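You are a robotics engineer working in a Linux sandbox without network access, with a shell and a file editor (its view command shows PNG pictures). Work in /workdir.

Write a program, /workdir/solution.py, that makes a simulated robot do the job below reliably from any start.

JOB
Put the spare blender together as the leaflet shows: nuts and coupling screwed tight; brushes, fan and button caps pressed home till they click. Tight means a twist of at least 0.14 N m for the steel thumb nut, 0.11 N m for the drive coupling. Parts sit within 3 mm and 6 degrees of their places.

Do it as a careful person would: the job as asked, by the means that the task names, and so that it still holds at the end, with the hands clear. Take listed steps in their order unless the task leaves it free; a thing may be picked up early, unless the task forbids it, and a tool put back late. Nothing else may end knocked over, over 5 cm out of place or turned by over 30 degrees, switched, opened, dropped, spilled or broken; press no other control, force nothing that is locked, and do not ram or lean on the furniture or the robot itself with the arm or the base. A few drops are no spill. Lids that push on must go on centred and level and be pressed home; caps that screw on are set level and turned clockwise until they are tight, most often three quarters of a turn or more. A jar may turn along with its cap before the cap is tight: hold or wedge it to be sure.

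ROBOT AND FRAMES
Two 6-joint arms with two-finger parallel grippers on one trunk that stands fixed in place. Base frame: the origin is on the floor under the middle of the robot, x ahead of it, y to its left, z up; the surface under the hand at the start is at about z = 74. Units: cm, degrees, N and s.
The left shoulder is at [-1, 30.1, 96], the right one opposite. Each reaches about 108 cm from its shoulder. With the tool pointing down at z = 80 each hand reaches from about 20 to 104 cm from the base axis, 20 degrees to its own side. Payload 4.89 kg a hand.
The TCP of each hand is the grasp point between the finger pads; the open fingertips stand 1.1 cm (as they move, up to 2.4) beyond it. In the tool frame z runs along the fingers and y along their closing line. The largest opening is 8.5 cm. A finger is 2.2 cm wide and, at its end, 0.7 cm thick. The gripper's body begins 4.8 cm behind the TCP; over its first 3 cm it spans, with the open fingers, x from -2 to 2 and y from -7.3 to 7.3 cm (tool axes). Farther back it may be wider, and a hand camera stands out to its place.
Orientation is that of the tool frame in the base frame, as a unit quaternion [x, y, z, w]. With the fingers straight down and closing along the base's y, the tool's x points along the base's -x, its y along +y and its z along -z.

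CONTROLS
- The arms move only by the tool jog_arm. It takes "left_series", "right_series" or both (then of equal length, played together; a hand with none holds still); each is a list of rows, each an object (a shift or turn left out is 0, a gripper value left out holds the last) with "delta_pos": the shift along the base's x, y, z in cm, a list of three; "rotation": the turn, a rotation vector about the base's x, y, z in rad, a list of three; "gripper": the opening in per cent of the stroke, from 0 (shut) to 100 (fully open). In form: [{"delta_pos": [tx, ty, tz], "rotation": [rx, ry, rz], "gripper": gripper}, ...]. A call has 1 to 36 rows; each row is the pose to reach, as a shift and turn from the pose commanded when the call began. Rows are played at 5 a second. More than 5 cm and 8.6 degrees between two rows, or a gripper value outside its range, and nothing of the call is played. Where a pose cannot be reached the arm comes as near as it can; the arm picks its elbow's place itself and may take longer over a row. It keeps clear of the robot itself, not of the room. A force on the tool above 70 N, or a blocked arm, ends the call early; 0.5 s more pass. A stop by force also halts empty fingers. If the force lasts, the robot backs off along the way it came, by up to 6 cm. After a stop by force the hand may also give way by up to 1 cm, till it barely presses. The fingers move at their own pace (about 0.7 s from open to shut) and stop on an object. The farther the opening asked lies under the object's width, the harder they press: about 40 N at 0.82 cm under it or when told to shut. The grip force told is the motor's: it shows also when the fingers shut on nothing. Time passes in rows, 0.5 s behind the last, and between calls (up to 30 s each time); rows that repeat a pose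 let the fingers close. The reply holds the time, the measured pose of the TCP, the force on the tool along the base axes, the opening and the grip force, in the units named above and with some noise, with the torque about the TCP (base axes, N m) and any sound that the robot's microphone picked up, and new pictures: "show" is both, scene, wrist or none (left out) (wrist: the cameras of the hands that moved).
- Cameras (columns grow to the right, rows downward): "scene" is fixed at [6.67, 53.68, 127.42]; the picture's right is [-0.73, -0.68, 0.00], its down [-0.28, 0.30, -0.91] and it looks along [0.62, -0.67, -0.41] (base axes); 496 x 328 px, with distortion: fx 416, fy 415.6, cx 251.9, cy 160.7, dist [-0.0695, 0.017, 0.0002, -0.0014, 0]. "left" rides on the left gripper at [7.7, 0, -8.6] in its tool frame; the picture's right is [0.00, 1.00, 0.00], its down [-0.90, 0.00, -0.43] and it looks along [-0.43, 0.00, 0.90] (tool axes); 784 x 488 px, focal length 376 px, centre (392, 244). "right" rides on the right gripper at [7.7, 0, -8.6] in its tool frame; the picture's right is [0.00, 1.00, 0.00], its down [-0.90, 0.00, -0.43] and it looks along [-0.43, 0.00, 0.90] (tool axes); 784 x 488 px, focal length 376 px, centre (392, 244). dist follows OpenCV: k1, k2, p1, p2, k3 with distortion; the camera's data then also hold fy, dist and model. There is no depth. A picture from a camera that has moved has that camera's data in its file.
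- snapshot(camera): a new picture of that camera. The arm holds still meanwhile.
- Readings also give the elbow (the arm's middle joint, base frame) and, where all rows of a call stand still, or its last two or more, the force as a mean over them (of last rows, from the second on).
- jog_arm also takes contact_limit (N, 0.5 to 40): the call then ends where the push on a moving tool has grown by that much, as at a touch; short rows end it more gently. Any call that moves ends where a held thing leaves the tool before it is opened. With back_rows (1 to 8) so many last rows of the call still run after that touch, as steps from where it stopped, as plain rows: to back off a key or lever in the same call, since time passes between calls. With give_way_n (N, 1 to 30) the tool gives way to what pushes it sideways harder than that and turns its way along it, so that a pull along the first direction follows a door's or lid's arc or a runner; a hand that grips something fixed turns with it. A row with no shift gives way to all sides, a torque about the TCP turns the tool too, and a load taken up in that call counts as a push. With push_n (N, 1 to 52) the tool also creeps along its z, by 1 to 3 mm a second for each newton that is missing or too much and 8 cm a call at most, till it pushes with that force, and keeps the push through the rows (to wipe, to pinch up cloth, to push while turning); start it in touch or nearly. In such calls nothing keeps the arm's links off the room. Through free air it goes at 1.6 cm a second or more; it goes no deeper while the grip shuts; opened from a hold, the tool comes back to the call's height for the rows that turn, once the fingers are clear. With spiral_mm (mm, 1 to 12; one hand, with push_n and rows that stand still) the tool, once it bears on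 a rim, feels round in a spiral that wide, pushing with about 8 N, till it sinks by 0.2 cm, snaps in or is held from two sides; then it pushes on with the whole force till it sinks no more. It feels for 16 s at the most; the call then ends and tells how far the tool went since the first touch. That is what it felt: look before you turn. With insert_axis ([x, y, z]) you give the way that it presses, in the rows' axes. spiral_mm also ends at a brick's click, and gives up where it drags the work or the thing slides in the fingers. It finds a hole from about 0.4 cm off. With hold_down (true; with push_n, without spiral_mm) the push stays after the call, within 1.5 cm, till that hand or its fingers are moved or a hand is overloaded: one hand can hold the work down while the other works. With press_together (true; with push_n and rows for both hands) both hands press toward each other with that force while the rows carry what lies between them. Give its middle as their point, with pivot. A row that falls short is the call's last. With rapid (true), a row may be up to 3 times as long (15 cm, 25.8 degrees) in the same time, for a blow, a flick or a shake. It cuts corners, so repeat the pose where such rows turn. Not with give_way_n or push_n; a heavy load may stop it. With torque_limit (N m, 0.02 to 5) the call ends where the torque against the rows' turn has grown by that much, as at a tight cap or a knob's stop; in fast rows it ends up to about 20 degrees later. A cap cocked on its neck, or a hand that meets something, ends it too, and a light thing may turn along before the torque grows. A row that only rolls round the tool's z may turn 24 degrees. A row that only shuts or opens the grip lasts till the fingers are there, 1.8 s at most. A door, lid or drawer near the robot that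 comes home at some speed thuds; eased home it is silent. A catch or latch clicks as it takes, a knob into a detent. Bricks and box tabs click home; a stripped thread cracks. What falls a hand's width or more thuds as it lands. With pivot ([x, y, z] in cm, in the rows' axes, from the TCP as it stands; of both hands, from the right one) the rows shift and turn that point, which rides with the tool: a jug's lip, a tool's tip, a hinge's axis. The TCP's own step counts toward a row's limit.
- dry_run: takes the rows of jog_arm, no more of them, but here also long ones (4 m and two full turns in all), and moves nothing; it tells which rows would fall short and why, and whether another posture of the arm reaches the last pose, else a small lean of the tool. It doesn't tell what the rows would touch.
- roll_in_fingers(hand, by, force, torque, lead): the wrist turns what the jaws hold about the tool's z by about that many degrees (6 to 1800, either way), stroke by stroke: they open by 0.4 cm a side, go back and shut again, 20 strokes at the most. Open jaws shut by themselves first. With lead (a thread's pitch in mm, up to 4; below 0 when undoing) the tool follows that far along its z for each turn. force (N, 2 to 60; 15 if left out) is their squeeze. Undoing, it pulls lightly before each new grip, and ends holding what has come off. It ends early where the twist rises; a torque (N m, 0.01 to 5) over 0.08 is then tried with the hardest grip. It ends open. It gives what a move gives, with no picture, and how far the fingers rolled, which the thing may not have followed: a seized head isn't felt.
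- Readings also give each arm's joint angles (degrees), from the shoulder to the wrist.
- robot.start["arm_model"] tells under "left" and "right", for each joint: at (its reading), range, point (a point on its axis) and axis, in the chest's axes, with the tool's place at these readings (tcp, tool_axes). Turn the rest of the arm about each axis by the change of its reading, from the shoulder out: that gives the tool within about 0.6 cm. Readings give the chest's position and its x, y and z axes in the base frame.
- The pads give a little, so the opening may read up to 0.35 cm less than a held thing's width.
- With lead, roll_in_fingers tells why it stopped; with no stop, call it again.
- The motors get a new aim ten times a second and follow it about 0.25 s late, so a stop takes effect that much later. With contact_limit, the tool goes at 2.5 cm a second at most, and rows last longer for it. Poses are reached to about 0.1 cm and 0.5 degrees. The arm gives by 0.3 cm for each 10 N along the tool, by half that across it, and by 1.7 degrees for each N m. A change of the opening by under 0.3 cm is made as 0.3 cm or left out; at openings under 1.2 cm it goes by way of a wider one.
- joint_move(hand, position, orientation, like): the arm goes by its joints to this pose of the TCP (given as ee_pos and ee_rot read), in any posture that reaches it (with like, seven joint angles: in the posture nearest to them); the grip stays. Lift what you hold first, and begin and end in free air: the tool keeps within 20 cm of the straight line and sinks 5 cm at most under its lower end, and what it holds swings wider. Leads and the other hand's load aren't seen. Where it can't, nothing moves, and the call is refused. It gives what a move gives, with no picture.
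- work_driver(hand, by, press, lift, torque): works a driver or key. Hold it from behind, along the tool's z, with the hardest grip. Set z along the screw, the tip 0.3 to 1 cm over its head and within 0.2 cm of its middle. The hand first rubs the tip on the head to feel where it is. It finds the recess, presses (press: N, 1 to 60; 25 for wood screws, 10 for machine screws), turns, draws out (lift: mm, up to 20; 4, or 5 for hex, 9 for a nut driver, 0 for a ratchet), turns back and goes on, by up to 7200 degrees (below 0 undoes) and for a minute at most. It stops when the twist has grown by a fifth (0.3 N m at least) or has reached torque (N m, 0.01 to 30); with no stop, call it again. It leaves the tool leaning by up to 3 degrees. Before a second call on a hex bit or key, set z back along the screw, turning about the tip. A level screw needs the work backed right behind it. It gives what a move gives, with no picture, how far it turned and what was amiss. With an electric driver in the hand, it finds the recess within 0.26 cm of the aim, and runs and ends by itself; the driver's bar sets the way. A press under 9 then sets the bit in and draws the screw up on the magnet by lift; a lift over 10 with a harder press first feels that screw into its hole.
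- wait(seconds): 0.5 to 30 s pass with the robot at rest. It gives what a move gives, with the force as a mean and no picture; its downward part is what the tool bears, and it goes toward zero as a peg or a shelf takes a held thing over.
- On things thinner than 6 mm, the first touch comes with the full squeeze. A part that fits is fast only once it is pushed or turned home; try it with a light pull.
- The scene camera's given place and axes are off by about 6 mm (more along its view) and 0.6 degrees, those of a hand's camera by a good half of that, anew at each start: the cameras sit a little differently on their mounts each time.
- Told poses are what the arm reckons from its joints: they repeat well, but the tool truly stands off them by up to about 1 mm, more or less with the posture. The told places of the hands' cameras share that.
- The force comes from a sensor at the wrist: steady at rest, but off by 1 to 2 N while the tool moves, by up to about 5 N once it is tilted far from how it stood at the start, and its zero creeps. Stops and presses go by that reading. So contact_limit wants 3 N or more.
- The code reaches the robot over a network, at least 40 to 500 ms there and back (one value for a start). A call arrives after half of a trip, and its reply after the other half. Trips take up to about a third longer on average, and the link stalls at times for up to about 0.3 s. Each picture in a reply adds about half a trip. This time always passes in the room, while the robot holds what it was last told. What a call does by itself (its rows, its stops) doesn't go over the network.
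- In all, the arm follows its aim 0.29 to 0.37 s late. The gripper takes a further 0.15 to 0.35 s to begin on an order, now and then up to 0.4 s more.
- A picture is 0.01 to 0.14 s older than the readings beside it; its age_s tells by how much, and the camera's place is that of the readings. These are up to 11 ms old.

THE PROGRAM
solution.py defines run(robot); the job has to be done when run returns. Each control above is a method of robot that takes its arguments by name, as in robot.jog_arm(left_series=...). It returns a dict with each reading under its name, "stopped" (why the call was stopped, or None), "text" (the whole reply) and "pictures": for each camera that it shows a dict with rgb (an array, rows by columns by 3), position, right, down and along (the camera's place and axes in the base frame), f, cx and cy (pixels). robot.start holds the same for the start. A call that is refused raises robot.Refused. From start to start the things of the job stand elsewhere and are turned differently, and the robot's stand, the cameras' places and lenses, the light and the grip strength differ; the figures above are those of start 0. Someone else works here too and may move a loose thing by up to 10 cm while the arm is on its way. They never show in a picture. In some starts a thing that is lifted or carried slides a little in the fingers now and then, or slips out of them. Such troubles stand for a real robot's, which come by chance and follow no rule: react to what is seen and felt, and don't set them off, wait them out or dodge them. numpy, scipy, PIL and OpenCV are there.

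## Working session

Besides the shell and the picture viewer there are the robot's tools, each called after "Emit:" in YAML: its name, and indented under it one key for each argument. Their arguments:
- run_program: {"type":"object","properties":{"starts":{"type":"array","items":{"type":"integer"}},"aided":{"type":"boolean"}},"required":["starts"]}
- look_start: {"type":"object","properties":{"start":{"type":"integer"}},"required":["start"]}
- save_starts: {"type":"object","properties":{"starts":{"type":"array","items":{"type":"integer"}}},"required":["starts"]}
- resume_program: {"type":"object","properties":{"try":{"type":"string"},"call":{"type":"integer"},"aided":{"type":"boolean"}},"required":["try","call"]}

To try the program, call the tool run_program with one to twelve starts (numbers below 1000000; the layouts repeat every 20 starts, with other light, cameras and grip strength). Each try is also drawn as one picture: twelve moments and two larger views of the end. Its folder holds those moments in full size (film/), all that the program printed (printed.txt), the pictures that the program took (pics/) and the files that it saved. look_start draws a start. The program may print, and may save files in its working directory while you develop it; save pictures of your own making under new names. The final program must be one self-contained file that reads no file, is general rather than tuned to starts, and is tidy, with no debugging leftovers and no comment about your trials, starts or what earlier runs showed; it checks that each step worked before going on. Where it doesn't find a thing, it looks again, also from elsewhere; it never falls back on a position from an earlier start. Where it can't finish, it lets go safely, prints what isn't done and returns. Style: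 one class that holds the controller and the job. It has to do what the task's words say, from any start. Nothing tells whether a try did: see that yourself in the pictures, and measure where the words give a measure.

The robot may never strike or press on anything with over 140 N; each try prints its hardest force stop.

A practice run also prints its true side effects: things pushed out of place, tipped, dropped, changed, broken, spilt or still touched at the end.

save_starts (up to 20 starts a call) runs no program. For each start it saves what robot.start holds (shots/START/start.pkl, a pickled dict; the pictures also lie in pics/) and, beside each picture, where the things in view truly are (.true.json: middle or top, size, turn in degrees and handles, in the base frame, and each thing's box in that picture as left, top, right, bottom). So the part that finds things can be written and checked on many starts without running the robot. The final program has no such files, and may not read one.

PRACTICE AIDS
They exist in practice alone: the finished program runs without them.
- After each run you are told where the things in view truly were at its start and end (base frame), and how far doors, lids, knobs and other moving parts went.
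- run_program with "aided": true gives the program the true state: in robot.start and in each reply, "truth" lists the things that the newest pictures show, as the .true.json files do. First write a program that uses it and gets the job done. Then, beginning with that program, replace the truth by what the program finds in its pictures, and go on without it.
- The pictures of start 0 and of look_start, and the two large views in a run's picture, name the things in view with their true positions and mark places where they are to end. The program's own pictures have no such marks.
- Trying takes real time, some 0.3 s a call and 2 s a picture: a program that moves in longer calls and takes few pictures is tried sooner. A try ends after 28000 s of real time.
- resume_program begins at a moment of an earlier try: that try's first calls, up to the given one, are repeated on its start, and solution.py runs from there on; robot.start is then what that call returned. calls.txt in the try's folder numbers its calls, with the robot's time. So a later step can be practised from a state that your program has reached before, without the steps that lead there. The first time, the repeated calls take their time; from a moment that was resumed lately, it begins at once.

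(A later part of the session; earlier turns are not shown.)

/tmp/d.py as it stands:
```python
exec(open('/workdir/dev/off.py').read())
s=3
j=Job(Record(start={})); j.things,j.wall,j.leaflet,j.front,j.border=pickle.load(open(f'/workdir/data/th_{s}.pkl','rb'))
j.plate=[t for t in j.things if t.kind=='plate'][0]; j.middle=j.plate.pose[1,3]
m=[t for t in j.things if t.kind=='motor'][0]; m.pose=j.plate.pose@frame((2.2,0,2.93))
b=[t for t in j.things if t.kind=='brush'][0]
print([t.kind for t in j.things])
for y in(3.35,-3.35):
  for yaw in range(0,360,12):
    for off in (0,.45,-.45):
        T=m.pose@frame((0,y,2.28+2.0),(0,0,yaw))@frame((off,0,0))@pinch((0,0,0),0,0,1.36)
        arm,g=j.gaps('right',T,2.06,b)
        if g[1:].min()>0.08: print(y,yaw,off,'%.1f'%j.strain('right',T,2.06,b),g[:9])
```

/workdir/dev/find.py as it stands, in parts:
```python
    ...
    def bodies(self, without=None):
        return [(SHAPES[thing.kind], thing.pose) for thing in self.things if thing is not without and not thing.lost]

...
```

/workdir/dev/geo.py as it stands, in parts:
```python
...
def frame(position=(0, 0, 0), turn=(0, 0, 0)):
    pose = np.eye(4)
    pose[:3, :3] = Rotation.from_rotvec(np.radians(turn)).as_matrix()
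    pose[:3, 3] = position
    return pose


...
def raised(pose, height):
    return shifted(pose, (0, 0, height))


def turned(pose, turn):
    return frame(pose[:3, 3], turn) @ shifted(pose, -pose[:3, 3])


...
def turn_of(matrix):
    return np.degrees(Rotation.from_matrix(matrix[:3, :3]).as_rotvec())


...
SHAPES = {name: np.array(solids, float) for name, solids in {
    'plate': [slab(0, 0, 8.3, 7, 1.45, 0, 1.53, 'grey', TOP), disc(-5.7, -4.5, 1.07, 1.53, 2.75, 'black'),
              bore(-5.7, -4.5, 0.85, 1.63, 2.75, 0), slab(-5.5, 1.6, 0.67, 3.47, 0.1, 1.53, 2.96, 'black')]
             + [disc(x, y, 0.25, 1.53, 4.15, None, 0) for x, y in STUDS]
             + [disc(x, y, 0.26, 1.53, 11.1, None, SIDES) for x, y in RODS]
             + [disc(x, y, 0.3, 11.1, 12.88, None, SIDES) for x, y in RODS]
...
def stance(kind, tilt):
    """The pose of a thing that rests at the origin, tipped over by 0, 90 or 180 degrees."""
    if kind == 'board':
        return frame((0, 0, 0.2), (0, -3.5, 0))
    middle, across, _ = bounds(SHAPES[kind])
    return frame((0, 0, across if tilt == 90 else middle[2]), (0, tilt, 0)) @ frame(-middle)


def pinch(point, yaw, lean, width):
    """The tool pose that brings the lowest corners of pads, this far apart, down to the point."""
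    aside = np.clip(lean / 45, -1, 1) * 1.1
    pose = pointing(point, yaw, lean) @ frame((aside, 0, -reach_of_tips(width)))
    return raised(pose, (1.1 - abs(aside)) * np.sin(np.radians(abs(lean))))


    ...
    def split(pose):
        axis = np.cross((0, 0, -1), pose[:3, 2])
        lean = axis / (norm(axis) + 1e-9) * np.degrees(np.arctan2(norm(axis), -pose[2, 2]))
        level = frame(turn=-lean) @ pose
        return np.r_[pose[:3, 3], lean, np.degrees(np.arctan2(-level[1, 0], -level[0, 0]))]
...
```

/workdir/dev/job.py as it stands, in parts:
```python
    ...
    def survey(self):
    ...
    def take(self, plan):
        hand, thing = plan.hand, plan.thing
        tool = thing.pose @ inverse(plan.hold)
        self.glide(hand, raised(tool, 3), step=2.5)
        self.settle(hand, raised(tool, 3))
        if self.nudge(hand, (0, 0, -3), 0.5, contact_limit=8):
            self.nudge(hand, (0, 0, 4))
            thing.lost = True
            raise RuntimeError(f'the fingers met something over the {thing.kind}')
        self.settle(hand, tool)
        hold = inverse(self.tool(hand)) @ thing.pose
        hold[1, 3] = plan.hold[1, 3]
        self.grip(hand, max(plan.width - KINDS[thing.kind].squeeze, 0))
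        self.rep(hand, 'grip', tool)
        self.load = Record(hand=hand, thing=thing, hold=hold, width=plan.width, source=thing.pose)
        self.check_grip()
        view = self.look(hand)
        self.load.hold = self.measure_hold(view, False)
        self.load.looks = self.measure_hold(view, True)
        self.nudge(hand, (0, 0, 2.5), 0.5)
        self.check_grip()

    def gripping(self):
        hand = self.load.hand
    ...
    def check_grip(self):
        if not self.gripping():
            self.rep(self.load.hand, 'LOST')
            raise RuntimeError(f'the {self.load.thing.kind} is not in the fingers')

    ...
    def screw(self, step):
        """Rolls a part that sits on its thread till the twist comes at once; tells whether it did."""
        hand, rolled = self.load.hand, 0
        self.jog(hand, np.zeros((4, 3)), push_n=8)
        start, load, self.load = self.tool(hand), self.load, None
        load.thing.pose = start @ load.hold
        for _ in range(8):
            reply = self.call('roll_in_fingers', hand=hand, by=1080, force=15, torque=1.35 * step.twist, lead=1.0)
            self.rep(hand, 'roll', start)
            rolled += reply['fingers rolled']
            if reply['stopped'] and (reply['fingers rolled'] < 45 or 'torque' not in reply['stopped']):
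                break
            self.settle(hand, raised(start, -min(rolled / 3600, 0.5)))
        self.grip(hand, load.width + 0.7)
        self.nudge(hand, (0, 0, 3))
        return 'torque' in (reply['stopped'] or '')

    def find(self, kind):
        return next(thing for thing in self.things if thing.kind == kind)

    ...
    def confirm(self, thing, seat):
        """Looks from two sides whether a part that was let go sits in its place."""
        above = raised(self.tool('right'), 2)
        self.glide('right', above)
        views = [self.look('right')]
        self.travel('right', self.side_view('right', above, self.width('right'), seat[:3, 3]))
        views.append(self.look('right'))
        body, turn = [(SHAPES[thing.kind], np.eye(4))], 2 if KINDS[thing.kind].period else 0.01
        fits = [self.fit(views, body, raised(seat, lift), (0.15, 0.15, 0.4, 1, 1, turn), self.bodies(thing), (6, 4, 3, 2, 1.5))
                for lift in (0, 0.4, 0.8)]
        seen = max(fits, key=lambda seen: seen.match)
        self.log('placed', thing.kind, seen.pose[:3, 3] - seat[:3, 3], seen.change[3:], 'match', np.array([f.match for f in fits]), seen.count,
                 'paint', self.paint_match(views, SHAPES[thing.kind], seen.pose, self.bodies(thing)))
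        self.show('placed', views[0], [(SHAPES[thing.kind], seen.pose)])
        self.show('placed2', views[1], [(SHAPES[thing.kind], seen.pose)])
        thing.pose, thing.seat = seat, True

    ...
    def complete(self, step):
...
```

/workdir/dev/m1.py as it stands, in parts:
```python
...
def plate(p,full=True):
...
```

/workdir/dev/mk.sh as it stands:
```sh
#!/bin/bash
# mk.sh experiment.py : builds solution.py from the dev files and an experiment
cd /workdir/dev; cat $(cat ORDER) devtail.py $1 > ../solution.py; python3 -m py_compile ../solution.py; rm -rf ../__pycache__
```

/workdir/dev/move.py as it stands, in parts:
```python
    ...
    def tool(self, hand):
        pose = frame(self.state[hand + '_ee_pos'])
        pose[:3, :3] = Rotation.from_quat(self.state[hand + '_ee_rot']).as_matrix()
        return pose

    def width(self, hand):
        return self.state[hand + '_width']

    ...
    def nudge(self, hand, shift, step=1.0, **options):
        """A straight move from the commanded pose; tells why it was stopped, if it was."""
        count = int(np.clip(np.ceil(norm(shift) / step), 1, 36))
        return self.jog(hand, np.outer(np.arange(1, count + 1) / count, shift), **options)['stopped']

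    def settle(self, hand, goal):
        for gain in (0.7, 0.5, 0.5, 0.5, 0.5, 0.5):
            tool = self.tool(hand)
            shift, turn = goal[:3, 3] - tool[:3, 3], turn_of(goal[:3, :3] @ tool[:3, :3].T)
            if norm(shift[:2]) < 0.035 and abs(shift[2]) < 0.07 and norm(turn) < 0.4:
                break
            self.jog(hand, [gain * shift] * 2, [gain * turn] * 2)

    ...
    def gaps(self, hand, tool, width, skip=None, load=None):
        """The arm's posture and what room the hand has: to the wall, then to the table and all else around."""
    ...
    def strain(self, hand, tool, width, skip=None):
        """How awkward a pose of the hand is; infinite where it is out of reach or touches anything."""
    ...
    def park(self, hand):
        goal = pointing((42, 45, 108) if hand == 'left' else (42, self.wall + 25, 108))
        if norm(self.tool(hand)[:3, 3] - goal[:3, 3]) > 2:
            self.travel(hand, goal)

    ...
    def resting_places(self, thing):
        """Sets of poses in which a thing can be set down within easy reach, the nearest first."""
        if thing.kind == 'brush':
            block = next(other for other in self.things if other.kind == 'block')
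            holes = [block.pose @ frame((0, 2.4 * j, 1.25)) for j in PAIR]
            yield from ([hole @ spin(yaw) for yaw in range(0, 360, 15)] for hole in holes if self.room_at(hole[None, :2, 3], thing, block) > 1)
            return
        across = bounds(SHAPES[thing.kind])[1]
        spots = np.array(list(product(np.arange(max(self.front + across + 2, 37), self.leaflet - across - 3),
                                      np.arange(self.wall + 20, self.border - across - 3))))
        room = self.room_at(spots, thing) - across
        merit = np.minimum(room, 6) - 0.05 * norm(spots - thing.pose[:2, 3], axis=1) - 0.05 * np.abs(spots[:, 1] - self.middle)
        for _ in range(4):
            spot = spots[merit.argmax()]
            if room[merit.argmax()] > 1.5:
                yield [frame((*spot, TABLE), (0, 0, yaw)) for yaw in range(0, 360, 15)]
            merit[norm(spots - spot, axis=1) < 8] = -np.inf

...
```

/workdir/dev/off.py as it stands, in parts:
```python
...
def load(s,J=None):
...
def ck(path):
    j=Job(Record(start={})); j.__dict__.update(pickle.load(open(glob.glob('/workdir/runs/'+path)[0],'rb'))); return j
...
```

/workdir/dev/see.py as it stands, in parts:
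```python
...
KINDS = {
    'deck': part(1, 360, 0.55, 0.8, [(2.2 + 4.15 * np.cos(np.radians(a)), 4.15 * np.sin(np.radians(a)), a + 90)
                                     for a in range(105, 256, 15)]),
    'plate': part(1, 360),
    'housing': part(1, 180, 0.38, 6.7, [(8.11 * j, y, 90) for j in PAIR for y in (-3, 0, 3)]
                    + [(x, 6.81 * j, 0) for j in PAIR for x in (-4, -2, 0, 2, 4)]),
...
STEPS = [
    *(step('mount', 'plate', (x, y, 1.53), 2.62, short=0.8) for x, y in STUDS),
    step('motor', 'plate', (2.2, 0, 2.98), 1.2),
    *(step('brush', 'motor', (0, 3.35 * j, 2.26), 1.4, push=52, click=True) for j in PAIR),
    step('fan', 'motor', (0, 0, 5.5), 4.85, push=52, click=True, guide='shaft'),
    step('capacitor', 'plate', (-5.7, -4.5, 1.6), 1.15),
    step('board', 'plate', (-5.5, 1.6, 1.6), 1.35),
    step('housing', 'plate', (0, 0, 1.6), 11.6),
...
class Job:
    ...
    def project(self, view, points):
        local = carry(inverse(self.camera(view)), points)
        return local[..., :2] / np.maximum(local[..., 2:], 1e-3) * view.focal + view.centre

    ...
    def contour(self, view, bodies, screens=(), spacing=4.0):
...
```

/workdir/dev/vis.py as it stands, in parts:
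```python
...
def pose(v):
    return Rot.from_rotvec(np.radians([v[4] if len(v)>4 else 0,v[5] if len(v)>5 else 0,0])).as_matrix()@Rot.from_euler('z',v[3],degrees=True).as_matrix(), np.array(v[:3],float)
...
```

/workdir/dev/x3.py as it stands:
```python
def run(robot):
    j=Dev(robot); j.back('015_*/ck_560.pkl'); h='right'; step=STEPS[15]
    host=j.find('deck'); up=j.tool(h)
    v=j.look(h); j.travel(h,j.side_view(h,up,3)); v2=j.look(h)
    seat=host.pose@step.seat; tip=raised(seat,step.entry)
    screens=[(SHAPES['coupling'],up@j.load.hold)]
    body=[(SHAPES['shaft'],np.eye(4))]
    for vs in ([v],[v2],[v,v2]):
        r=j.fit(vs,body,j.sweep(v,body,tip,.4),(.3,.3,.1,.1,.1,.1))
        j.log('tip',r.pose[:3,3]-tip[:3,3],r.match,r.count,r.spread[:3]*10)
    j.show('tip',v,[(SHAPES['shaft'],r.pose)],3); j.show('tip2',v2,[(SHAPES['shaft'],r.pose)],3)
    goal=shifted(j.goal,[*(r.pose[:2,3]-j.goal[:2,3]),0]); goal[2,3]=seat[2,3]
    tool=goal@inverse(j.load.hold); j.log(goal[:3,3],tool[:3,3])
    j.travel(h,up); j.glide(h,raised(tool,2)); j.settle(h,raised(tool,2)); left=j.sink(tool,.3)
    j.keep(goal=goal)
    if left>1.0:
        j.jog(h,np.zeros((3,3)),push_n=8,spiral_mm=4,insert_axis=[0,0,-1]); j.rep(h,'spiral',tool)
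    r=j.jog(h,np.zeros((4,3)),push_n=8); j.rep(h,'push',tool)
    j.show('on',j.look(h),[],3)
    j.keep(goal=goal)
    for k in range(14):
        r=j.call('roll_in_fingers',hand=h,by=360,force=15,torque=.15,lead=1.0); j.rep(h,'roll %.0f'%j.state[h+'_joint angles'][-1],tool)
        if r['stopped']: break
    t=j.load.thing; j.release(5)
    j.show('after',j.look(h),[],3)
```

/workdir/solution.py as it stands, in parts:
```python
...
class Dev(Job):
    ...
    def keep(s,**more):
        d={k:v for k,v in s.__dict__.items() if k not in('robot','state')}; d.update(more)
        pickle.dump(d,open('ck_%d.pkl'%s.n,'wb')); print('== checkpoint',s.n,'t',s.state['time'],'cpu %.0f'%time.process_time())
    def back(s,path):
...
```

View /workdir/view/m.jpg

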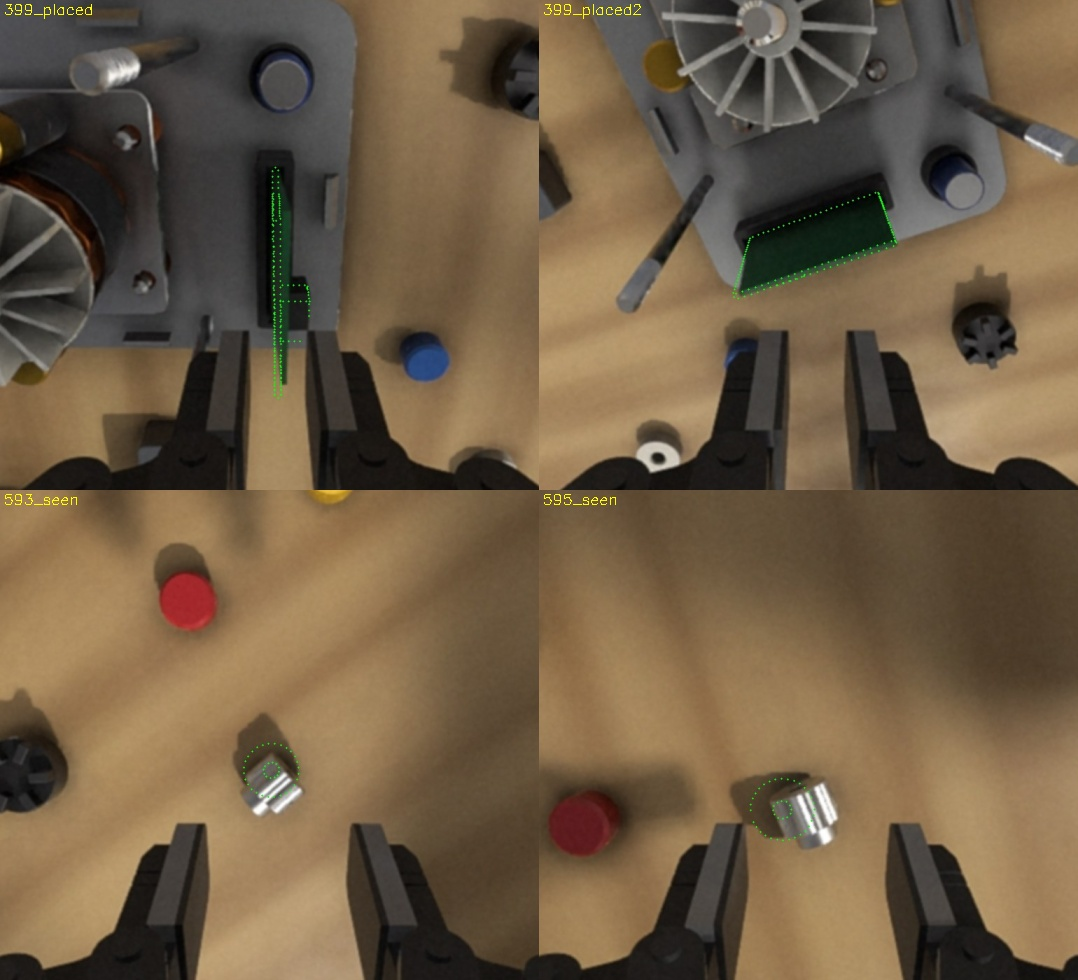

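```bash
cd /workdir/dev; python3 - <<'E'
s=open('job.py').read()
s=s.replace("""            self.settle(hand, raised(start, -min(rolled / 3600, 0.5)))
""","""            self.settle(hand, turned(raised(start, -min(rolled / 3600, 0.45)), (0, 0, turn_of(self.tool(hand) @ inverse(start))[2])))
""")
s=s.replace("""(0.15, 0.15, 0.4, 1, 1, turn), self.bodies(thing), (6, 4, 3, 2, 1.5))
                for lift in (0, 0.4, 0.8)]""","""(0.15, 0.15, 0.4, 1, 1, turn), self.bodies(thing), (6, 4, 3, 2, 1.5))
                for lift in (0, 0.4, 0.8)]""")
s=s.replace("""        body, turn = [(SHAPES[thing.kind], np.eye(4))], 2 if""","""        body, turn = [(SHAPES[thing.kind], frame(turn=turn_of(stance(thing.kind, 0))))], 2 if""")
s=s.replace("""        self.nudge(hand, (0, 0, 2.5), 0.5)
        self.check_grip()
""","""        self.nudge(hand, (0, 0, 2.5), 0.5)
        self.rep(hand, 'lifted', tool)
        self.check_grip()
""")
open('job.py','w').write(s)
s=open('see.py').read()
s=s.replace("(-5.5, 1.6, 1.6), 1.35)","(-5.5, 1.6, 1.7), 1.25)")
open('see.py','w').write(s)
s=open('move.py').read()
s=s.replace("np.arange(max(self.front + across + 2, 37)","np.arange(max(self.front + across + 8, 38)")
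open('move.py','w').write(s)
E
cat > devtail.py <<'E'


import pickle, time, os, traceback
np.set_printoptions(precision=2, suppress=True, linewidth=250)
LOG=open('log.txt','w',buffering=1)
def say(*a): print(*a,file=LOG)
class Dev(Job):
    n=0; k=0; truth=None
    def call(s,name,**a):
        r=super().call(name,**a); s.n+=1
        if r.get('truth'): s.truth=r['truth']
        extra=[l for l in r['text'].split('\n') if l and not l.startswith(('time:','left_','right_','chest','taken','stops so far','left joints','right joints','truth'))]
        if extra or r['stopped']: say('   #%d'%s.n,name,' | '.join(extra)[:330].replace('the force on the tool changed by as much as was asked; the commanded pose now lies on the row\'s line, as far along as the tool got','touch').replace('; the commanded pose is now the measured one','').replace(' (right hand)',''))
        return r
    def log(s,*a):
        say(*[('%.2f'%x if isinstance(x,(float,np.floating)) else x) for x in a], *(['#%d t %.0f'%(s.n,s.state['time'])] if a[0] in ('!!!!','plan','SLID') else []))
        if a[0] in ('placed','search') and s.truth:
            word={'board':'circuit','mount':'rubber mount'}.get(a[1],a[1])
            say('   TRUTH',[(t['centre'],t.get('tilt',0),t['yaw']) for t in s.truth if word in t['name'] and 'stand' not in t['name']])
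    def note(s,kind,found): say('  ',kind,[('%.2f'%f.score,tuple(f.pose[:2,3].round(1).tolist())) for f in found[:KINDS[kind].count+1]])
    def show(s,name,view,bodies,zoom=2):
        im=cv2.resize(view.rgb[:,:,::-1].clip(0,255).astype('u1'),None,fx=zoom,fy=zoom,interpolation=cv2.INTER_CUBIC)
        if bodies:
            p,w=s.contour(view,bodies)
            for u in np.round((s.project(view,p)+.5)*zoom-.5).astype(int): cv2.circle(im,(int(u[0]),int(u[1])),1,(0,255,0),-1)
        cv2.imwrite('%03d_%s.jpg'%(s.n,name),im,[1,80])
    def look(s,hand):
        v=super().look(hand)
        pickle.dump(dict(hand=hand,tool=s.tool(hand),width=s.width(hand),told=v.told,held=v.held,truth=s.truth),open('v_%03d.pkl'%s.n,'wb'))
        return v
    def F(s,h='right'): return np.array(s.state[h+'_wrist_force'])
    def rep(s,h,tag,ref=None):
        p=s.tool(h)[:3,3]-(0 if ref is None else ref[:3,3])
        say('  ',tag,'#%d'%s.n,'p',p,'F',s.F(h),'T',s.state[h+'_torque'],'w',s.width(h),'g',s.state[h+'_grip_force'])
    def keep(s,**more):
        d={k:v for k,v in s.__dict__.items() if k not in('robot','state')}; d.update(more)
        pickle.dump(d,open('ck_%d.pkl'%s.n,'wb')); say('== checkpoint',s.n,'t',s.state['time'],'cpu %.0f'%time.process_time())
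    def search(s,thing):
        s.keep(); return super().search(thing)
    def back(s,path):
        import glob
        s.__dict__.update(pickle.load(open(glob.glob('/workdir/runs/'+path)[0],'rb')))
def upto(j,n):
    try:
        while j.k<n:
            say('#### step',j.k,STEPS[j.k].kind)
            j.complete(STEPS[j.k]); j.k+=1; j.keep()
        j.park('right'); print('done')
    except Exception as e:
        say(traceback.format_exc()); print('FAILED at',j.k,repr(e))
E
cat > x1.py <<'E'
def run(robot):
    j=Dev(robot)
    j.survey(); j.keep()
    upto(j,20)
E
cat > sm.py <<'E'
# sm.py RUN [all]: short summary of a run's logs
import sys,glob,re
for d in sorted(glob.glob('/workdir/runs/%s_*'%sys.argv[1])):
    L=open(d+'/log.txt').read().split('\n'); print('=====',d.split('/')[-1],[l for l in L if l.startswith('== check')][-1:])
    step=''; shown=False
    for l in L:
        if l.startswith('####'): step=l[10:]; shown=False; continue
        hit=l.startswith(('!!!!','SLID','NOT','search','   spiral','   LOST','NOTE')) or 'Error' in l or 'thud' in l or 'crack' in l or 'left the tool' in l or ('stopped' in l and not re.search('touch|twist at the wrist|it sank|snapped',l))
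        if l.startswith('placed'):
            v=re.findall(r'-?\d+\.\d*',l); hit=abs(float(v[2]))>.2 or max(map(float,v[6:9]))<.45
        if l.startswith('group'): hit=float(re.search(r'match (\S+)',l).group(1))<.55
        if l.startswith('tip'): hit=float(re.search(r'match (\S+)',l).group(1))<.4
        if l.startswith('plan'): hit=float(l.split()[3])>12 or 'left' in l
        if hit: print('[%s]'%step,re.sub(r' +',' ',l.replace('np.float64','').replace('array',''))[:190])
E
./mk.sh x1.py
```

```text
(no output)
```

Emit:
run_program:
  starts: [20,21,23,24]
  aided: true

```text
start 20: the program ran to its end; ended at 1959 s after 875 calls; force stops 0; side effects: none; picture: runs/020_start20/film.png
truly, at the start (base frame, cm): rubber mount middle [52.2, 6.1, 74.7], turned 128.0 degrees; rubber mount middle [60.0, -18.1, 74.7], turned -147.0 degrees; rubber mount middle [91.3, -19.2, 74.7], turned -19.0 degrees; rubber mount middle [82.5, -3.2, 74.7], turned -116.0 degrees; blender motor middle [84.3, -40.6, 79.2], turned -168.0 degrees; circuit board middle [89.3, -12.0, 77.0], turned -90.0 degrees; capacitor middle [78.7, -6.6, 75.6], turned 156.0 degrees; blender housing middle [86.8, 10.0, 78.6], turned -99.0 degrees; blender deck middle [89.7, -54.8, 75.1], turned -85.0 degrees; shaft seal middle [59.3, -6.1, 74.4], turned 162.0 degrees; carbon brush middle [52.4, -18.1, 74.7], turned -53.0 degrees; carbon brush middle [55.0, -10.7, 74.7], turned -79.0 degrees; cooling fan middle [88.4, -26.6, 74.7], turned -127.0 degrees; steel thumb nut middle [74.9, -51.2, 75.0], turned 3.0 degrees; steel thumb nut middle [83.4, -11.5, 75.0], turned -159.0 degrees; drive coupling middle [51.4, -43.6, 75.0], turned 12.0 degrees
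truly, at the end (base frame, cm): rubber mount middle [78.8, -19.3, 76.3], turned -111.0 degrees; rubber mount middle [78.8, -24.7, 76.3], turned -175.0 degrees; circuit board middle [67.8, -20.4, 78.5], turned -90.0 degrees; capacitor middle [68.2, -26.5, 77.2], turned 168.0 degrees; blender housing middle [74.0, -22.0, 80.2], turned -90.0 degrees; blender deck middle [73.9, -22.0, 85.9], turned -90.0 degrees; cooling fan middle [76.1, -22.0, 83.3], turned -68.0 degrees; steel thumb nut middle [71.3, -16.5, 86.4], turned 26.0 degrees; steel thumb nut middle [71.3, -27.5, 86.4], turned -61.0 degrees; drive coupling middle [76.1, -22.0, 87.3], turned 36.0 degrees; green button cap middle [68.1, -17.2, 86.1], turned -9.0 degrees; blue button cap middle [68.1, -20.4, 86.1], turned 123.0 degrees; yellow button cap middle [68.1, -23.6, 86.1], turned -125.0 degrees; red button cap middle [68.1, -26.8, 86.1], turned 129.0 degrees; oak stave middle [67.1, 40.2, 78.2], turned -90.0 degrees; oak stave middle [67.1, 35.7, 78.2], turned -90.0 degrees
done

start 21: the program ran to its end; ended at 839 s after 480 calls; force stops 0; side effects: bl housing is still touched; picture: runs/020_start21/film.png
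truly, at the start (base frame, cm): rubber mount middle [48.2, -1.4, 74.7], turned 164.0 degrees; rubber mount middle [78.5, -14.4, 74.7], turned 56.0 degrees; rubber mount middle [54.5, 2.9, 74.7], turned -176.0 degrees; rubber mount middle [68.1, 16.7, 74.7], turned 54.0 degrees; blender motor middle [47.1, -22.5, 79.2], turned -53.0 degrees; circuit board middle [77.9, -6.9, 77.0], turned -63.0 degrees; capacitor middle [62.3, -7.2, 75.6], turned -107.0 degrees; blender housing middle [86.8, 10.3, 78.6], turned -70.0 degrees; blender deck middle [75.6, -38.1, 75.1], turned -89.0 degrees; shaft seal middle [50.4, -10.5, 74.4], turned 63.0 degrees; carbon brush middle [47.6, 2.8, 74.7], turned -83.0 degrees; carbon brush middle [61.9, -33.1, 74.7], turned 34.0 degrees; cooling fan middle [81.0, -23.8, 74.7], turned -110.0 degrees; steel thumb nut middle [55.0, -51.9, 75.0], turned 111.0 degrees; steel thumb nut middle [67.8, -27.5, 75.0], turned 176.0 degrees; drive coupling middle [50.0, -52.8, 75.0], turned 159.0 degrees
truly, at the end (base frame, cm): rubber mount middle [68.9, -19.8, 76.3], turned -26.0 degrees; blender motor middle [66.3, -17.0, 82.1], turned 90.0 degrees; circuit board middle [57.9, -15.4, 78.5], turned -90.0 degrees; capacitor middle [58.3, -21.6, 77.2], turned -47.0 degrees; blender housing middle [86.6, 10.1, 94.2], turned -70.0 degrees; blender deck middle [75.6, -38.1, 75.1], turned -89.0 degrees; shaft seal middle [50.4, -10.5, 74.4], turned 63.0 degrees; carbon brush middle [66.3, -13.6, 80.8], turned 96.0 degrees; cooling fan middle [66.3, -17.0, 83.3], turned -75.0 degrees; steel thumb nut middle [55.0, -51.9, 75.0], turned 111.0 degrees; steel thumb nut middle [67.8, -27.5, 75.0], turned 176.0 degrees; drive coupling middle [50.0,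 -52.8, 75.0], turned 159.0 degrees; green button cap middle [49.1, -46.0, 74.6], turned 38.0 degrees; blue button cap middle [60.0, -44.3, 74.6], turned 51.0 degrees; yellow button cap middle [47.0, -32.9, 74.6], turned 158.0 degrees; red button cap middle [68.0, -53.6, 74.6], turned -72.0 degrees
FAILED at 10 ValueError('still held')

start 23: the program ran to its end; ended at 423 s after 242 calls; force stops 0; side effects: none; picture: runs/020_start23/film.png
truly, at the start (base frame, cm): rubber mount middle [48.6, -17.6, 74.7], turned 161.0 degrees; rubber mount middle [72.6, -6.0, 74.7], turned -129.0 degrees; rubber mount middle [43.0, 7.6, 74.7], turned 161.0 degrees; rubber mount middle [69.7, -28.4, 74.7], turned 112.0 degrees; blender motor middle [80.6, -28.6, 79.2], turned -104.0 degrees; circuit board middle [77.2, -7.0, 77.0], turned -97.0 degrees; capacitor middle [49.5, 13.5, 75.6], turned 134.0 degrees; blender housing middle [75.5, 14.8, 78.6], turned -87.0 degrees; blender deck middle [78.8, -47.3, 75.1], turned -96.0 degrees; shaft seal middle [62.4, 10.9, 74.4], turned 72.0 degrees; carbon brush middle [75.6, 0.9, 74.7], turned 53.0 degrees; carbon brush middle [61.1, 6.0, 74.7], turned 96.0 degrees; cooling fan middle [79.8, -16.9, 74.7], turned -132.0 degrees; steel thumb nut middle [59.8, -34.9, 75.0], turned 37.0 degrees; steel thumb nut middle [57.9, -41.8, 75.0], turned 157.0 degrees; drive coupling middle [50.3, -36.1, 75.0], turned -105.0 degrees
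truly, at the end (base frame, cm): rubber mount middle [63.5, -14.3, 76.3], turned 65.0 degrees; rubber mount middle [68.9, -14.3, 76.3], turned -109.0 degrees; rubber mount middle [63.5, -19.7, 76.3], turned 150.0 degrees; rubber mount middle [68.9, -19.7, 76.3], turned -156.0 degrees; blender motor middle [66.2, -17.1, 82.1], turned -90.0 degrees; circuit board middle [77.2, -7.0, 77.0], turned -97.0 degrees; capacitor middle [49.5, 13.5, 75.6], turned 134.0 degrees; blender housing middle [75.5, 14.8, 78.6], turned -87.0 degrees; blender deck middle [78.8, -47.3, 75.1], turned -96.0 degrees; shaft seal middle [62.4, 10.9, 74.4], turned 72.0 degrees; carbon brush middle [75.6, 0.9, 74.7], turned 53.0 degrees; carbon brush middle [66.2, -13.8, 80.8], turned -109.0 degrees; cooling fan middle [79.8, -16.9, 74.7], turned -132.0 degrees; steel thumb nut middle [59.8, -34.9, 75.0], turned 37.0 degrees; steel thumb nut middle [57.9, -41.8, 75.0], turned 157.0 degrees; drive coupling middle [50.3, -36.1, 75.0], turned -105.0 degrees
FAILED at 6 RuntimeError('the brush is not in its place')

start 24: the program ran to its end; ended at 380 s after 232 calls; force stops 0; side effects: none; picture: runs/020_start24/film.png
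truly, at the start (base frame, cm): rubber mount middle [60.6, 1.8, 74.7], turned 82.0 degrees; rubber mount middle [57.4, 13.8, 74.7], turned -38.0 degrees; rubber mount middle [59.5, 10.0, 74.7], turned -124.0 degrees; rubber mount middle [37.6, -7.3, 74.7], turned 100.0 degrees; blender motor middle [75.0, -35.8, 79.1], turned -164.0 degrees; circuit board middle [74.8, -17.3, 77.0], turned -96.0 degrees; capacitor middle [63.9, -4.5, 75.6], turned 137.0 degrees; blender housing middle [72.5, 7.0, 78.6], turned -90.0 degrees; blender deck middle [76.9, -51.7, 75.1], turned -89.0 degrees; shaft seal middle [55.3, 7.1, 74.4], turned 8.0 degrees; carbon brush middle [46.9, -21.0, 74.7], turned -135.0 degrees; carbon brush middle [61.0, -34.2, 74.7], turned 171.0 degrees; cooling fan middle [44.8, -12.2, 74.7], turned -61.0 degrees; steel thumb nut middle [52.6, -38.6, 75.0], turned 93.0 degrees; steel thumb nut middle [41.1, -29.0, 75.0], turned -82.0 degrees; drive coupling middle [66.3, -37.4, 75.0], turned 177.0 degrees
truly, at the end (base frame, cm): rubber mount middle [63.9, -19.3, 76.3], turned 82.0 degrees; rubber mount middle [58.5, -19.3, 76.3], turned -26.0 degrees; rubber mount middle [58.5, -24.7, 76.3], turned 150.0 degrees; blender motor middle [61.3, -22.0, 82.1], turned -90.0 degrees; circuit board middle [74.8, -17.3, 77.0], turned -96.0 degrees; capacitor middle [63.9, -4.5, 75.6], turned 137.0 degrees; blender housing middle [72.5, 7.0, 78.6], turned -90.0 degrees; blender deck middle [76.9, -51.7, 75.1], turned -89.0 degrees; shaft seal middle [55.3, 7.1, 74.4], turned 8.0 degrees; carbon brush middle [46.9, -21.0, 74.7], turned -135.0 degrees; carbon brush middle [61.2, -18.6, 80.7], turned 54.0 degrees; cooling fan middle [44.8, -12.2, 74.7],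 turned -61.0 degrees; steel thumb nut middle [52.6, -38.6, 75.0], turned 93.0 degrees; steel thumb nut middle [41.1, -29.0, 75.0], turned -82.0 degrees; drive coupling middle [66.3, -37.4, 75.0], turned 177.0 degrees; green button cap middle [63.3, -46.4, 74.6], turned 104.0 degrees
FAILED at 6 RuntimeError('the brush is not in its place')
```

```bash
cd /workdir; python3 dev/sm.py 020
```

```text
===== 020_start20 ['== checkpoint 874 t 1955.1 cpu 86']
[5 brush] plan brush right 19.19 relay [73.63 -3.08 75.23] tool z [ 0.42 -0.57 -0.71] x [-0.61 -0.36 -0.71] #178 t 297
[6 brush] plan brush right 19.26 relay [73.62 -3.11 75.28] tool z [ 0.12 -0.7 -0.71] x [-0.61 -0.35 -0.71] #225 t 387
[7 fan] tip [-0.26 -0.01 0. ] match 0.29 13
[7 fan]  spiral #303 p [ 0.03 -0.1 0.33] F [0.1 1.5 0.5] T [-0.21, 0.05, -0.01] w 5.37 g 31.8
[8 capacitor] placed capacitor [-0.01 0.02 -0.3 ] [ 0.53 1.39 -0. ] match [0.81 0.81 0.7 ] 90 paint 0.72
[13 nut]  spiral #568 p [0.16 0. 0.46] F [-0.3 0.9 0.9] T [-0.18, 0.05, -0.03] w 1.92 g 30.1
[15 coupling] placed coupling [ 0.01 -0.06 0.09] [1.05 0.47 0. ] match [0.33 0.34 0.34] 163 paint 0.72
[19 red] plan red right 12.86 direct [ 67.94 -26.79 85.43] tool z [ 0. -0. -1.] x [-0.66 0.75 -0. ] #839 t 1894
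[19 red]  spiral #864 p [ 0.18 0.07 -0.07] F [-0.3 0.4 0.8] T [-0.16, 0.05, -0.02] w 2.08 g 36.3
===== 020_start21 ['== checkpoint 458 t 805.8 cpu 52']
[0 mount]  spiral #67 p [-0.02 -0.17 -0.79] F [ 1. -1. 0.8] T [-0.04, -0.02, 0.0] w 1.56 g 24.4
[1 mount] SLID [-0. -0.01 0.21] [-0.01 -0.01 -0. ] #86 t 162
[4 motor]  #174 jog_arm stopped in row 5: the held thing left the tool
[4 motor]  LOST #174 p [ 47.1 -22.39 82.39] F [-0.3 0.6 -0.1] T [-0.08, -0.04, -0.02] w 4.1 g 0.1
[4 motor] !!!! the motor is not in the fingers #174 t 308
[4 motor] search motor False [((0.53), ([ 47.24, -22.48, 73.97]), (1.0))]
[5 brush] plan brush right 19.09 relay [63.71 2.02 75.25] tool z [ 0.08 -0.7 -0.71] x [-0.61 -0.35 -0.71] #212 t 373
[5 brush] SLID [-0. -0.01 0.17] [0.01 0.01 0. ] #246 t 442
[5 brush]  spiral #250 p [ 0.08 -0.08 0.37] F [ 0.6 -0.1 1. ] T [-0.06, -0.03, 0.02] w 1.36 g 44.2
[6 brush] plan brush right 23.02 relay [63.64 -2.9 75.35] tool z [ 0.41 0.28 -0.87] x [ 0.48 -0.13 0.87] #259 t 465
[7 fan] tip [-0.23 -0.02 0. ] match 0.16 16
[7 fan]  spiral #359 p [-0.04 -0.12 0.45] F [0.1 0.3 1.3] T [-0.04, 0.04, 0.01] w 5.3 g 45.5
[7 fan] placed fan [ 0.04 -0.03 0.21] [0.16 0.14 0. ] match [0.52 0.53 0.53] 177 paint 0.68
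[8 capacitor] placed capacitor [-0.06 0. -0.21] [0.16 1.43 0. ] match [0.82 0.81 0.73] 89 paint 0.70
[10 housing] !!!! the right hand fell short #480 t 839
[10 housing]  raise RuntimeError(f'the {hand} hand fell short')
[10 housing] RuntimeError: the right hand fell short
[10 housing]  raise ValueError('still held')
[10 housing] ValueError: still held
===== 020_start23 ['== checkpoint 242 t 422.4 cpu 39']
[1 mount]  spiral #97 p [ 0.03 0.03 -0.78] F [0.7 0.3 1.3] T [-0.04, 0.04, 0.02] w 1.48 g 17.8
[4 motor] NOT HOME
[4 motor] SLID [0.01 0.02 0.17] [ 0.17 0.28 -0.07] #177 t 307
[5 brush] plan brush right 27.00 relay [63.82 -2.95 75.23] tool z [-0.06 0.5 -0.87] x [ 0.48 -0.13 0.87] #191 t 329
[6 brush] !!!! no hand can get at the brush #242 t 422
[6 brush] !!!! no hand can get at the brush #242 t 422
[6 brush] !!!! no hand can get at the brush #242 t 422
[6 brush] !!!! no hand can get at the brush #242 t 422
[6 brush] !!!! no hand can get at the brush #242 t 422
[6 brush] !!!! no hand can get at the brush #242 t 422
[6 brush]  raise RuntimeError(f'the {step.kind} is not in its place')
[6 brush] RuntimeError: the brush is not in its place
===== 020_start24 ['== checkpoint 232 t 380.1 cpu 38']
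[5 brush] plan brush right 20.36 relay [58.68 -7.9 75.25] tool z [-0.7 0.09 -0.71] x [-0.61 0.35 -0.71] #176 t 283
[6 brush] !!!! no hand can get at the brush #232 t 380
[6 brush] !!!! no hand can get at the brush #232 t 380
[6 brush] !!!! no hand can get at the brush #232 t 380
[6 brush] !!!! no hand can get at the brush #232 t 380
[6 brush] !!!! no hand can get at the brush #232 t 380
[6 brush] !!!! no hand can get at the brush #232 t 380
[6 brush]  raise RuntimeError(f'the {step.kind} is not in its place')
[6 brush] RuntimeError: the brush is not in its place
```

```bash
cd /workdir/runs; awk '/step 4 motor/,/step 5/' 020_start23/log.txt | cut -c1-180; awk '/step 10/,/Traceback/' 020_start21/log.txt | cut -c1-180; grep -h "lifted" 020_start20/log.txt | cut -c1-80 | awk '{print $NF, $0}' | cut -c1-90 | sed -n '5p;13,14p'; cat > /tmp/b.py <<'E'
exec(open('/workdir/dev/off.py').read())
for path in ('020_start23/ck_242.pkl','020_start24/ck_232.pkl'):
    j=ck(path); st=STEPS[6]; seat=j.find('motor').pose@st.seat
    print('seat',seat[:3,3],'plate',j.plate.pose[:3,3])
    t=[t for t in j.things if t.kind=='brush' and not t.seat][0]
    for off in (0,-.45,.45):
      for yaw in range(0,360,6):
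        tool=seat@frame((0,0,2.0),(0,0,yaw))@frame((off,0,0))@pinch((0,0,0),0,0,1.36)
        arm,g=j.gaps('right',tool,2.06,t)
        if g.min()>-.25: print(off,yaw,'roll %.0f'%arm.roll,'min %.2f'%g.min(),g.argmin(),'%.1f'%j.strain('right',tool,2.06,t),end=' | ')
    print(); print([t.kind for t in j.things])
E
python3 /tmp/b.py
```

```text
#### step 4 motor
plan motor right 0.30 direct [ 66.29 -17.08  76.92] tool z [ 0. -0. -1.] x [-0. -1.  0.] #152 t 266
seen motor [ 80.62 -28.6   73.88] [-0.02  0.04 -0.12] [ 0.01 -0.01  0.47] match 0.66 paint 0.62 spread [0.16 0.12 0.43]
seen motor [ 80.63 -28.61  73.9 ] [-0.01  0.04 -0.1 ] [-0.02 -0.04 -0.05] match 0.68 paint 0.68 spread [0.05 0.07 0.18]
   grip #162 p [-0.01  0.    0.03] F [-0.9  0.5  2.4] T [-0.05, 0.14, 0.02] w 5.16 g 45.2
held False motor [ 0.01  0.02 -0.  ] [0.39 0.2  0.3 ] match [0.75] 430
held True motor [-0.01  0.    0.02] [ 0.06  0.18 -0.01] match [0.75 0.75 0.74 0.49] 430
   lifted #164 p [0.02 0.   2.52] F [ 0.1  0.3 -4.9] T [-0.03, 0.01, -0.01] w 4.88 g 44.7
held True motor [0.04 0.   0.14] [ 0.08  0.02 -0.33] match [0.66 0.67 0.67 0.52] 423
group [-0.02  0.03  0.01] [-0.1 -0.2 -0.3] match 0.81 436
host plate [ 0.   -0.    0.    0.05  0.06 -0.04] match 0.84 393 spread [0.08 0.09 0.18]
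== checkpoint 166 t 289.9 cpu 32
   #170 jog_arm stopped in row 10: touch
   down #170 p [0.06 0.03 0.23] F [ 0.3  0.  -2.1] T [-0.03, 0.03, 0.04] w 4.88 g 44.9
   #171 jog_arm stopped in row 3: touch
   down #171 p [0.06 0.03 0.23] F [ 1.1  0.5 -1.9] T [0.0, 0.08, 0.03] w 4.88 g 45.1
   push 8 #172 p [0.05 0.03 0.23] F [-0.4  0.3  4.5] T [-0.04, 0.08, 0.02] w 4.88 g 45.2
   push 16 #173 p [0.05 0.03 0.23] F [ 0.2  1.1 12.6] T [-0.05, 0.2, 0.04] w 4.88 g 45.1
NOT HOME
held True motor [0.01 0.02 0.19] [ 0.24  0.46 -0.08] match [0.67 0.67 0.67 0.43] 422
SLID [0.01 0.02 0.17] [ 0.17  0.28 -0.07] #177 t 307
group [-0.   -0.02  0.04] [-0.07 -0.14 -0.29] match 0.81 448
host plate [-0.   -0.01 -0.   -0.01  0.03 -0.04] match 0.83 399 spread [0.08 0.09 0.18]
== checkpoint 177 t 307.1 cpu 33
   #183 jog_arm stopped in row 11: touch
   down #183 p [ 0.03 -0.03  0.02] F [ 0.5  0.4 -2.4] T [-0.02, 0.02, 0.02] w 4.88 g 44.9
   push 8 #184 p [ 0.03 -0.03  0.02] F [-1.1 -0.2  3.9] T [-0.05, 0.1, 0.0] w 4.88 g 44.8
placed motor [ 0.02 -0.07  0.02] [-0.2  -0.14  0.44] match [0.62 0.62 0.6 ] 916 paint 0.67
   TRUTH [([66.2, -17.1, 82.1], 0, -90.0)]
== checkpoint 191 t 329.2 cpu 33
#### step 5 brush
#### step 10 housing
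plan housing right 3.26 direct [ 64.03 -16.99  75.68] tool z [ 0. -0. -1.] x [ 0. -1. -0.] #458 t 806
seen housing [86.78 10.32 74.1 ] [-0.01 -0.01 -0.02] [0.16 0.08 0.03] match 0.86 paint 0.57 spread [0.07 0.08 0.12]
seen housing [86.79 10.34 74.09] [-0.01  0.02 -0.03] [ 0.06  0.06 -0.03] match 0.85 paint 0.59 spread [0.05 0.05 0.09]
   grip #477 p [-0.05  0.05  0.01] F [-0.6 -0.1  0.2] T [-0.04, -0.07, 0.01] w 0.35 g 41.4
held False housing [ 0.12  0.02 -0.  ] [ 0.04 -0.07 -0.28] match [0.8] 329
held True housing [ 0.01 -0.01 -0.03] [-0.1   0.01 -0.04] match [0.8 0.8 0.7 0.7] 329
   lifted #479 p [-0.06 -0.01  2.51] F [ 0.7  0.2 -2.6] T [-0.08, 0.24, 0.0] w 0.35 g 41.8
   #480 jog_arm right hand out of reach, approached as far as the arm can: row 5 (row 5: joint 3 at its end (1 is at the shoulder); short by 0.8 cm and 0.0 degrees)
!!!! the right hand fell short #480 t 839
Traceback (most recent call last):
5.    lifted #160 p [0.02 0.   2.51] F [ 0.3  0.9 -5.2] T [-0.13, 0.05, -0.02] w 5.
w    lifted #382 p [-0.1  -0.03  2.53] F [ 0.2  0.5 -1.7] T [-0.05, 0.19, -0.04] w
w    lifted #411 p [-0.03  0.02  2.53] F [ 0.1  2.  -2.6] T [-0.28, 0.04, -0.01] w
seat [ 66.25 -20.51  79.22] plate [ 64.06 -17.11  73.95]
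0 72 roll 116 min -0.13 6 inf | 0 78 roll 110 min -0.01 6 inf | 0 84 roll 104 min 0.12 6 9.3 | 0 90 roll 98 min 0.15 6 12.7 | 0 96 roll 92 min -0.23 5 inf | 0 108 roll 80 min -0.19 5 inf | 0 252 roll -64 min -0.13 6 inf | 0 258 roll -70 min -0.01 6 inf | 0 264 roll -76 min 0.12 6 9.3 | 0 270 roll -82 min 0.15 6 12.7 | 0 276 roll -88 min -0.23 5 inf | 0 288 roll -100 min -0.19 5 inf | -0.45 72 roll 116 min -0.24 7 inf | -0.45 84 roll 104 min -0.22 7 inf | -0.45 90 roll 98 min -0.10 7 inf | -0.45 96 roll 92 min -0.22 7 inf | -0.45 108 roll 80 min -0.24 6 inf | -0.45 222 roll -35 min -0.23 6 inf | -0.45 234 roll -47 min -0.10 6 inf | -0.45 240 roll -53 min 0.03 6 inf | -0.45 246 roll -59 min 0.15 6 7.3 | -0.45 252 roll -65 min 0.15 6 7.5 | -0.45 258 roll -71 min 0.17 6 8.3 | -0.45 264 roll -77 min 0.24 6 10.8 | -0.45 270 roll -83 min -0.23 5 inf | -0.45 288 roll -101 min -0.19 5 inf | -0.45 294 roll -107 min -0.17 5 inf | -0.45 300 roll -113 min -0.19 5 inf | -0.45 306 roll -119 min -0.18 5 inf | -0.45 318 roll -131 min -0.23 6 inf | 0.45 42 roll 145 min -0.23 6 inf | 0.45 54 roll 133 min -0.10 6 inf | 0.45 60 roll 127 min 0.03 6 inf | 0.45 66 roll 121 min 0.15 6 7.4 | 0.45 72 roll 115 min 0.15 6 7.5 | 0.45 78 roll 109 min 0.17 6 8.3 | 0.45 84 roll 103 min 0.24 6 10.9 | 0.45 90 roll 97 min -0.23 5 inf | 0.45 108 roll 79 min -0.19 5 inf | 0.45 114 roll 73 min -0.17 5 inf | 0.45 120 roll 67 min -0.19 5 inf | 0.45 126 roll 61 min -0.18 5 inf | 0.45 138 roll 49 min -0.23 6 inf | 0.45 252 roll -64 min -0.24 7 inf | 0.45 264 roll -76 min -0.22 7 inf | 0.45 270 roll -82 min -0.10 7 inf | 0.45 276 roll -88 min -0.22 7 inf | 0.45 288 roll -100 min -0.24 6 inf | 
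['deck', 'plate', 'housing', 'motor', 'block', 'board', 'holder', 'fan', 'coupling', 'seal', 'green', 'blue', 'yellow', 'red', 'mount', 'mount', 'mount', 'mount', 'nut', 'nut', 'capacitor', 'brush', 'brush']
seat [ 61.28 -25.34  79.26] plate [ 59.03 -22.01  74.03]
0 72 roll 111 min -0.13 7 inf | 0 78 roll 105 min -0.01 7 inf | 0 84 roll 99 min 0.12 7 9.2 | 0 90 roll 93 min 0.15 7 12.6 | 0 96 roll 87 min -0.22 5 inf | 0 108 roll 75 min -0.18 5 inf | 0 252 roll -69 min -0.13 7 inf | 0 258 roll -75 min -0.01 7 inf | 0 264 roll -81 min 0.12 7 9.2 | 0 270 roll -87 min 0.15 7 12.6 | 0 276 roll -93 min -0.22 5 inf | 0 288 roll -105 min -0.18 5 inf | -0.45 72 roll 111 min -0.24 7 inf | -0.45 84 roll 99 min -0.22 7 inf | -0.45 90 roll 93 min -0.10 7 inf | -0.45 96 roll 87 min -0.22 7 inf | -0.45 108 roll 75 min -0.24 7 inf | -0.45 222 roll -39 min -0.23 7 inf | -0.45 234 roll -52 min -0.10 7 inf | -0.45 240 roll -58 min 0.03 7 inf | -0.45 246 roll -64 min 0.15 7 7.2 | -0.45 252 roll -70 min 0.15 7 7.4 | -0.45 258 roll -76 min 0.17 7 8.2 | -0.45 264 roll -82 min 0.24 7 10.7 | -0.45 270 roll -88 min -0.23 5 inf | -0.45 288 roll -106 min -0.18 5 inf | -0.45 294 roll -112 min -0.16 5 inf | -0.45 300 roll -118 min -0.18 5 inf | -0.45 306 roll -124 min -0.17 5 inf | -0.45 318 roll -135 min -0.23 7 inf | 0.45 42 roll 141 min -0.23 7 inf | 0.45 54 roll 128 min -0.10 7 inf | 0.45 60 roll 122 min 0.03 7 inf | 0.45 66 roll 116 min 0.15 7 7.3 | 0.45 72 roll 110 min 0.15 7 7.5 | 0.45 78 roll 104 min 0.17 7 8.3 | 0.45 84 roll 98 min 0.24 7 10.8 | 0.45 90 roll 92 min -0.23 5 inf | 0.45 108 roll 74 min -0.18 5 inf | 0.45 114 roll 68 min -0.16 5 inf | 0.45 120 roll 62 min -0.18 5 inf | 0.45 126 roll 56 min -0.17 5 inf | 0.45 138 roll 45 min -0.23 7 inf | 0.45 252 roll -69 min -0.24 7 inf | 0.45 264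 roll -81 min -0.22 7 inf | 0.45 270 roll -87 min -0.10 7 inf | 0.45 276 roll -93 min -0.22 7 inf | 0.45 288 roll -105 min -0.24 7 inf | 
['deck', 'plate', 'housing', 'motor', 'block', 'board', 'holder', 'fan', 'coupling', 'seal', 'green', 'blue', 'yellow', 'red', 'mount', 'mount', 'mount', 'mount', 'nut', 'nut', 'capacitor', 'brush', 'brush']
```

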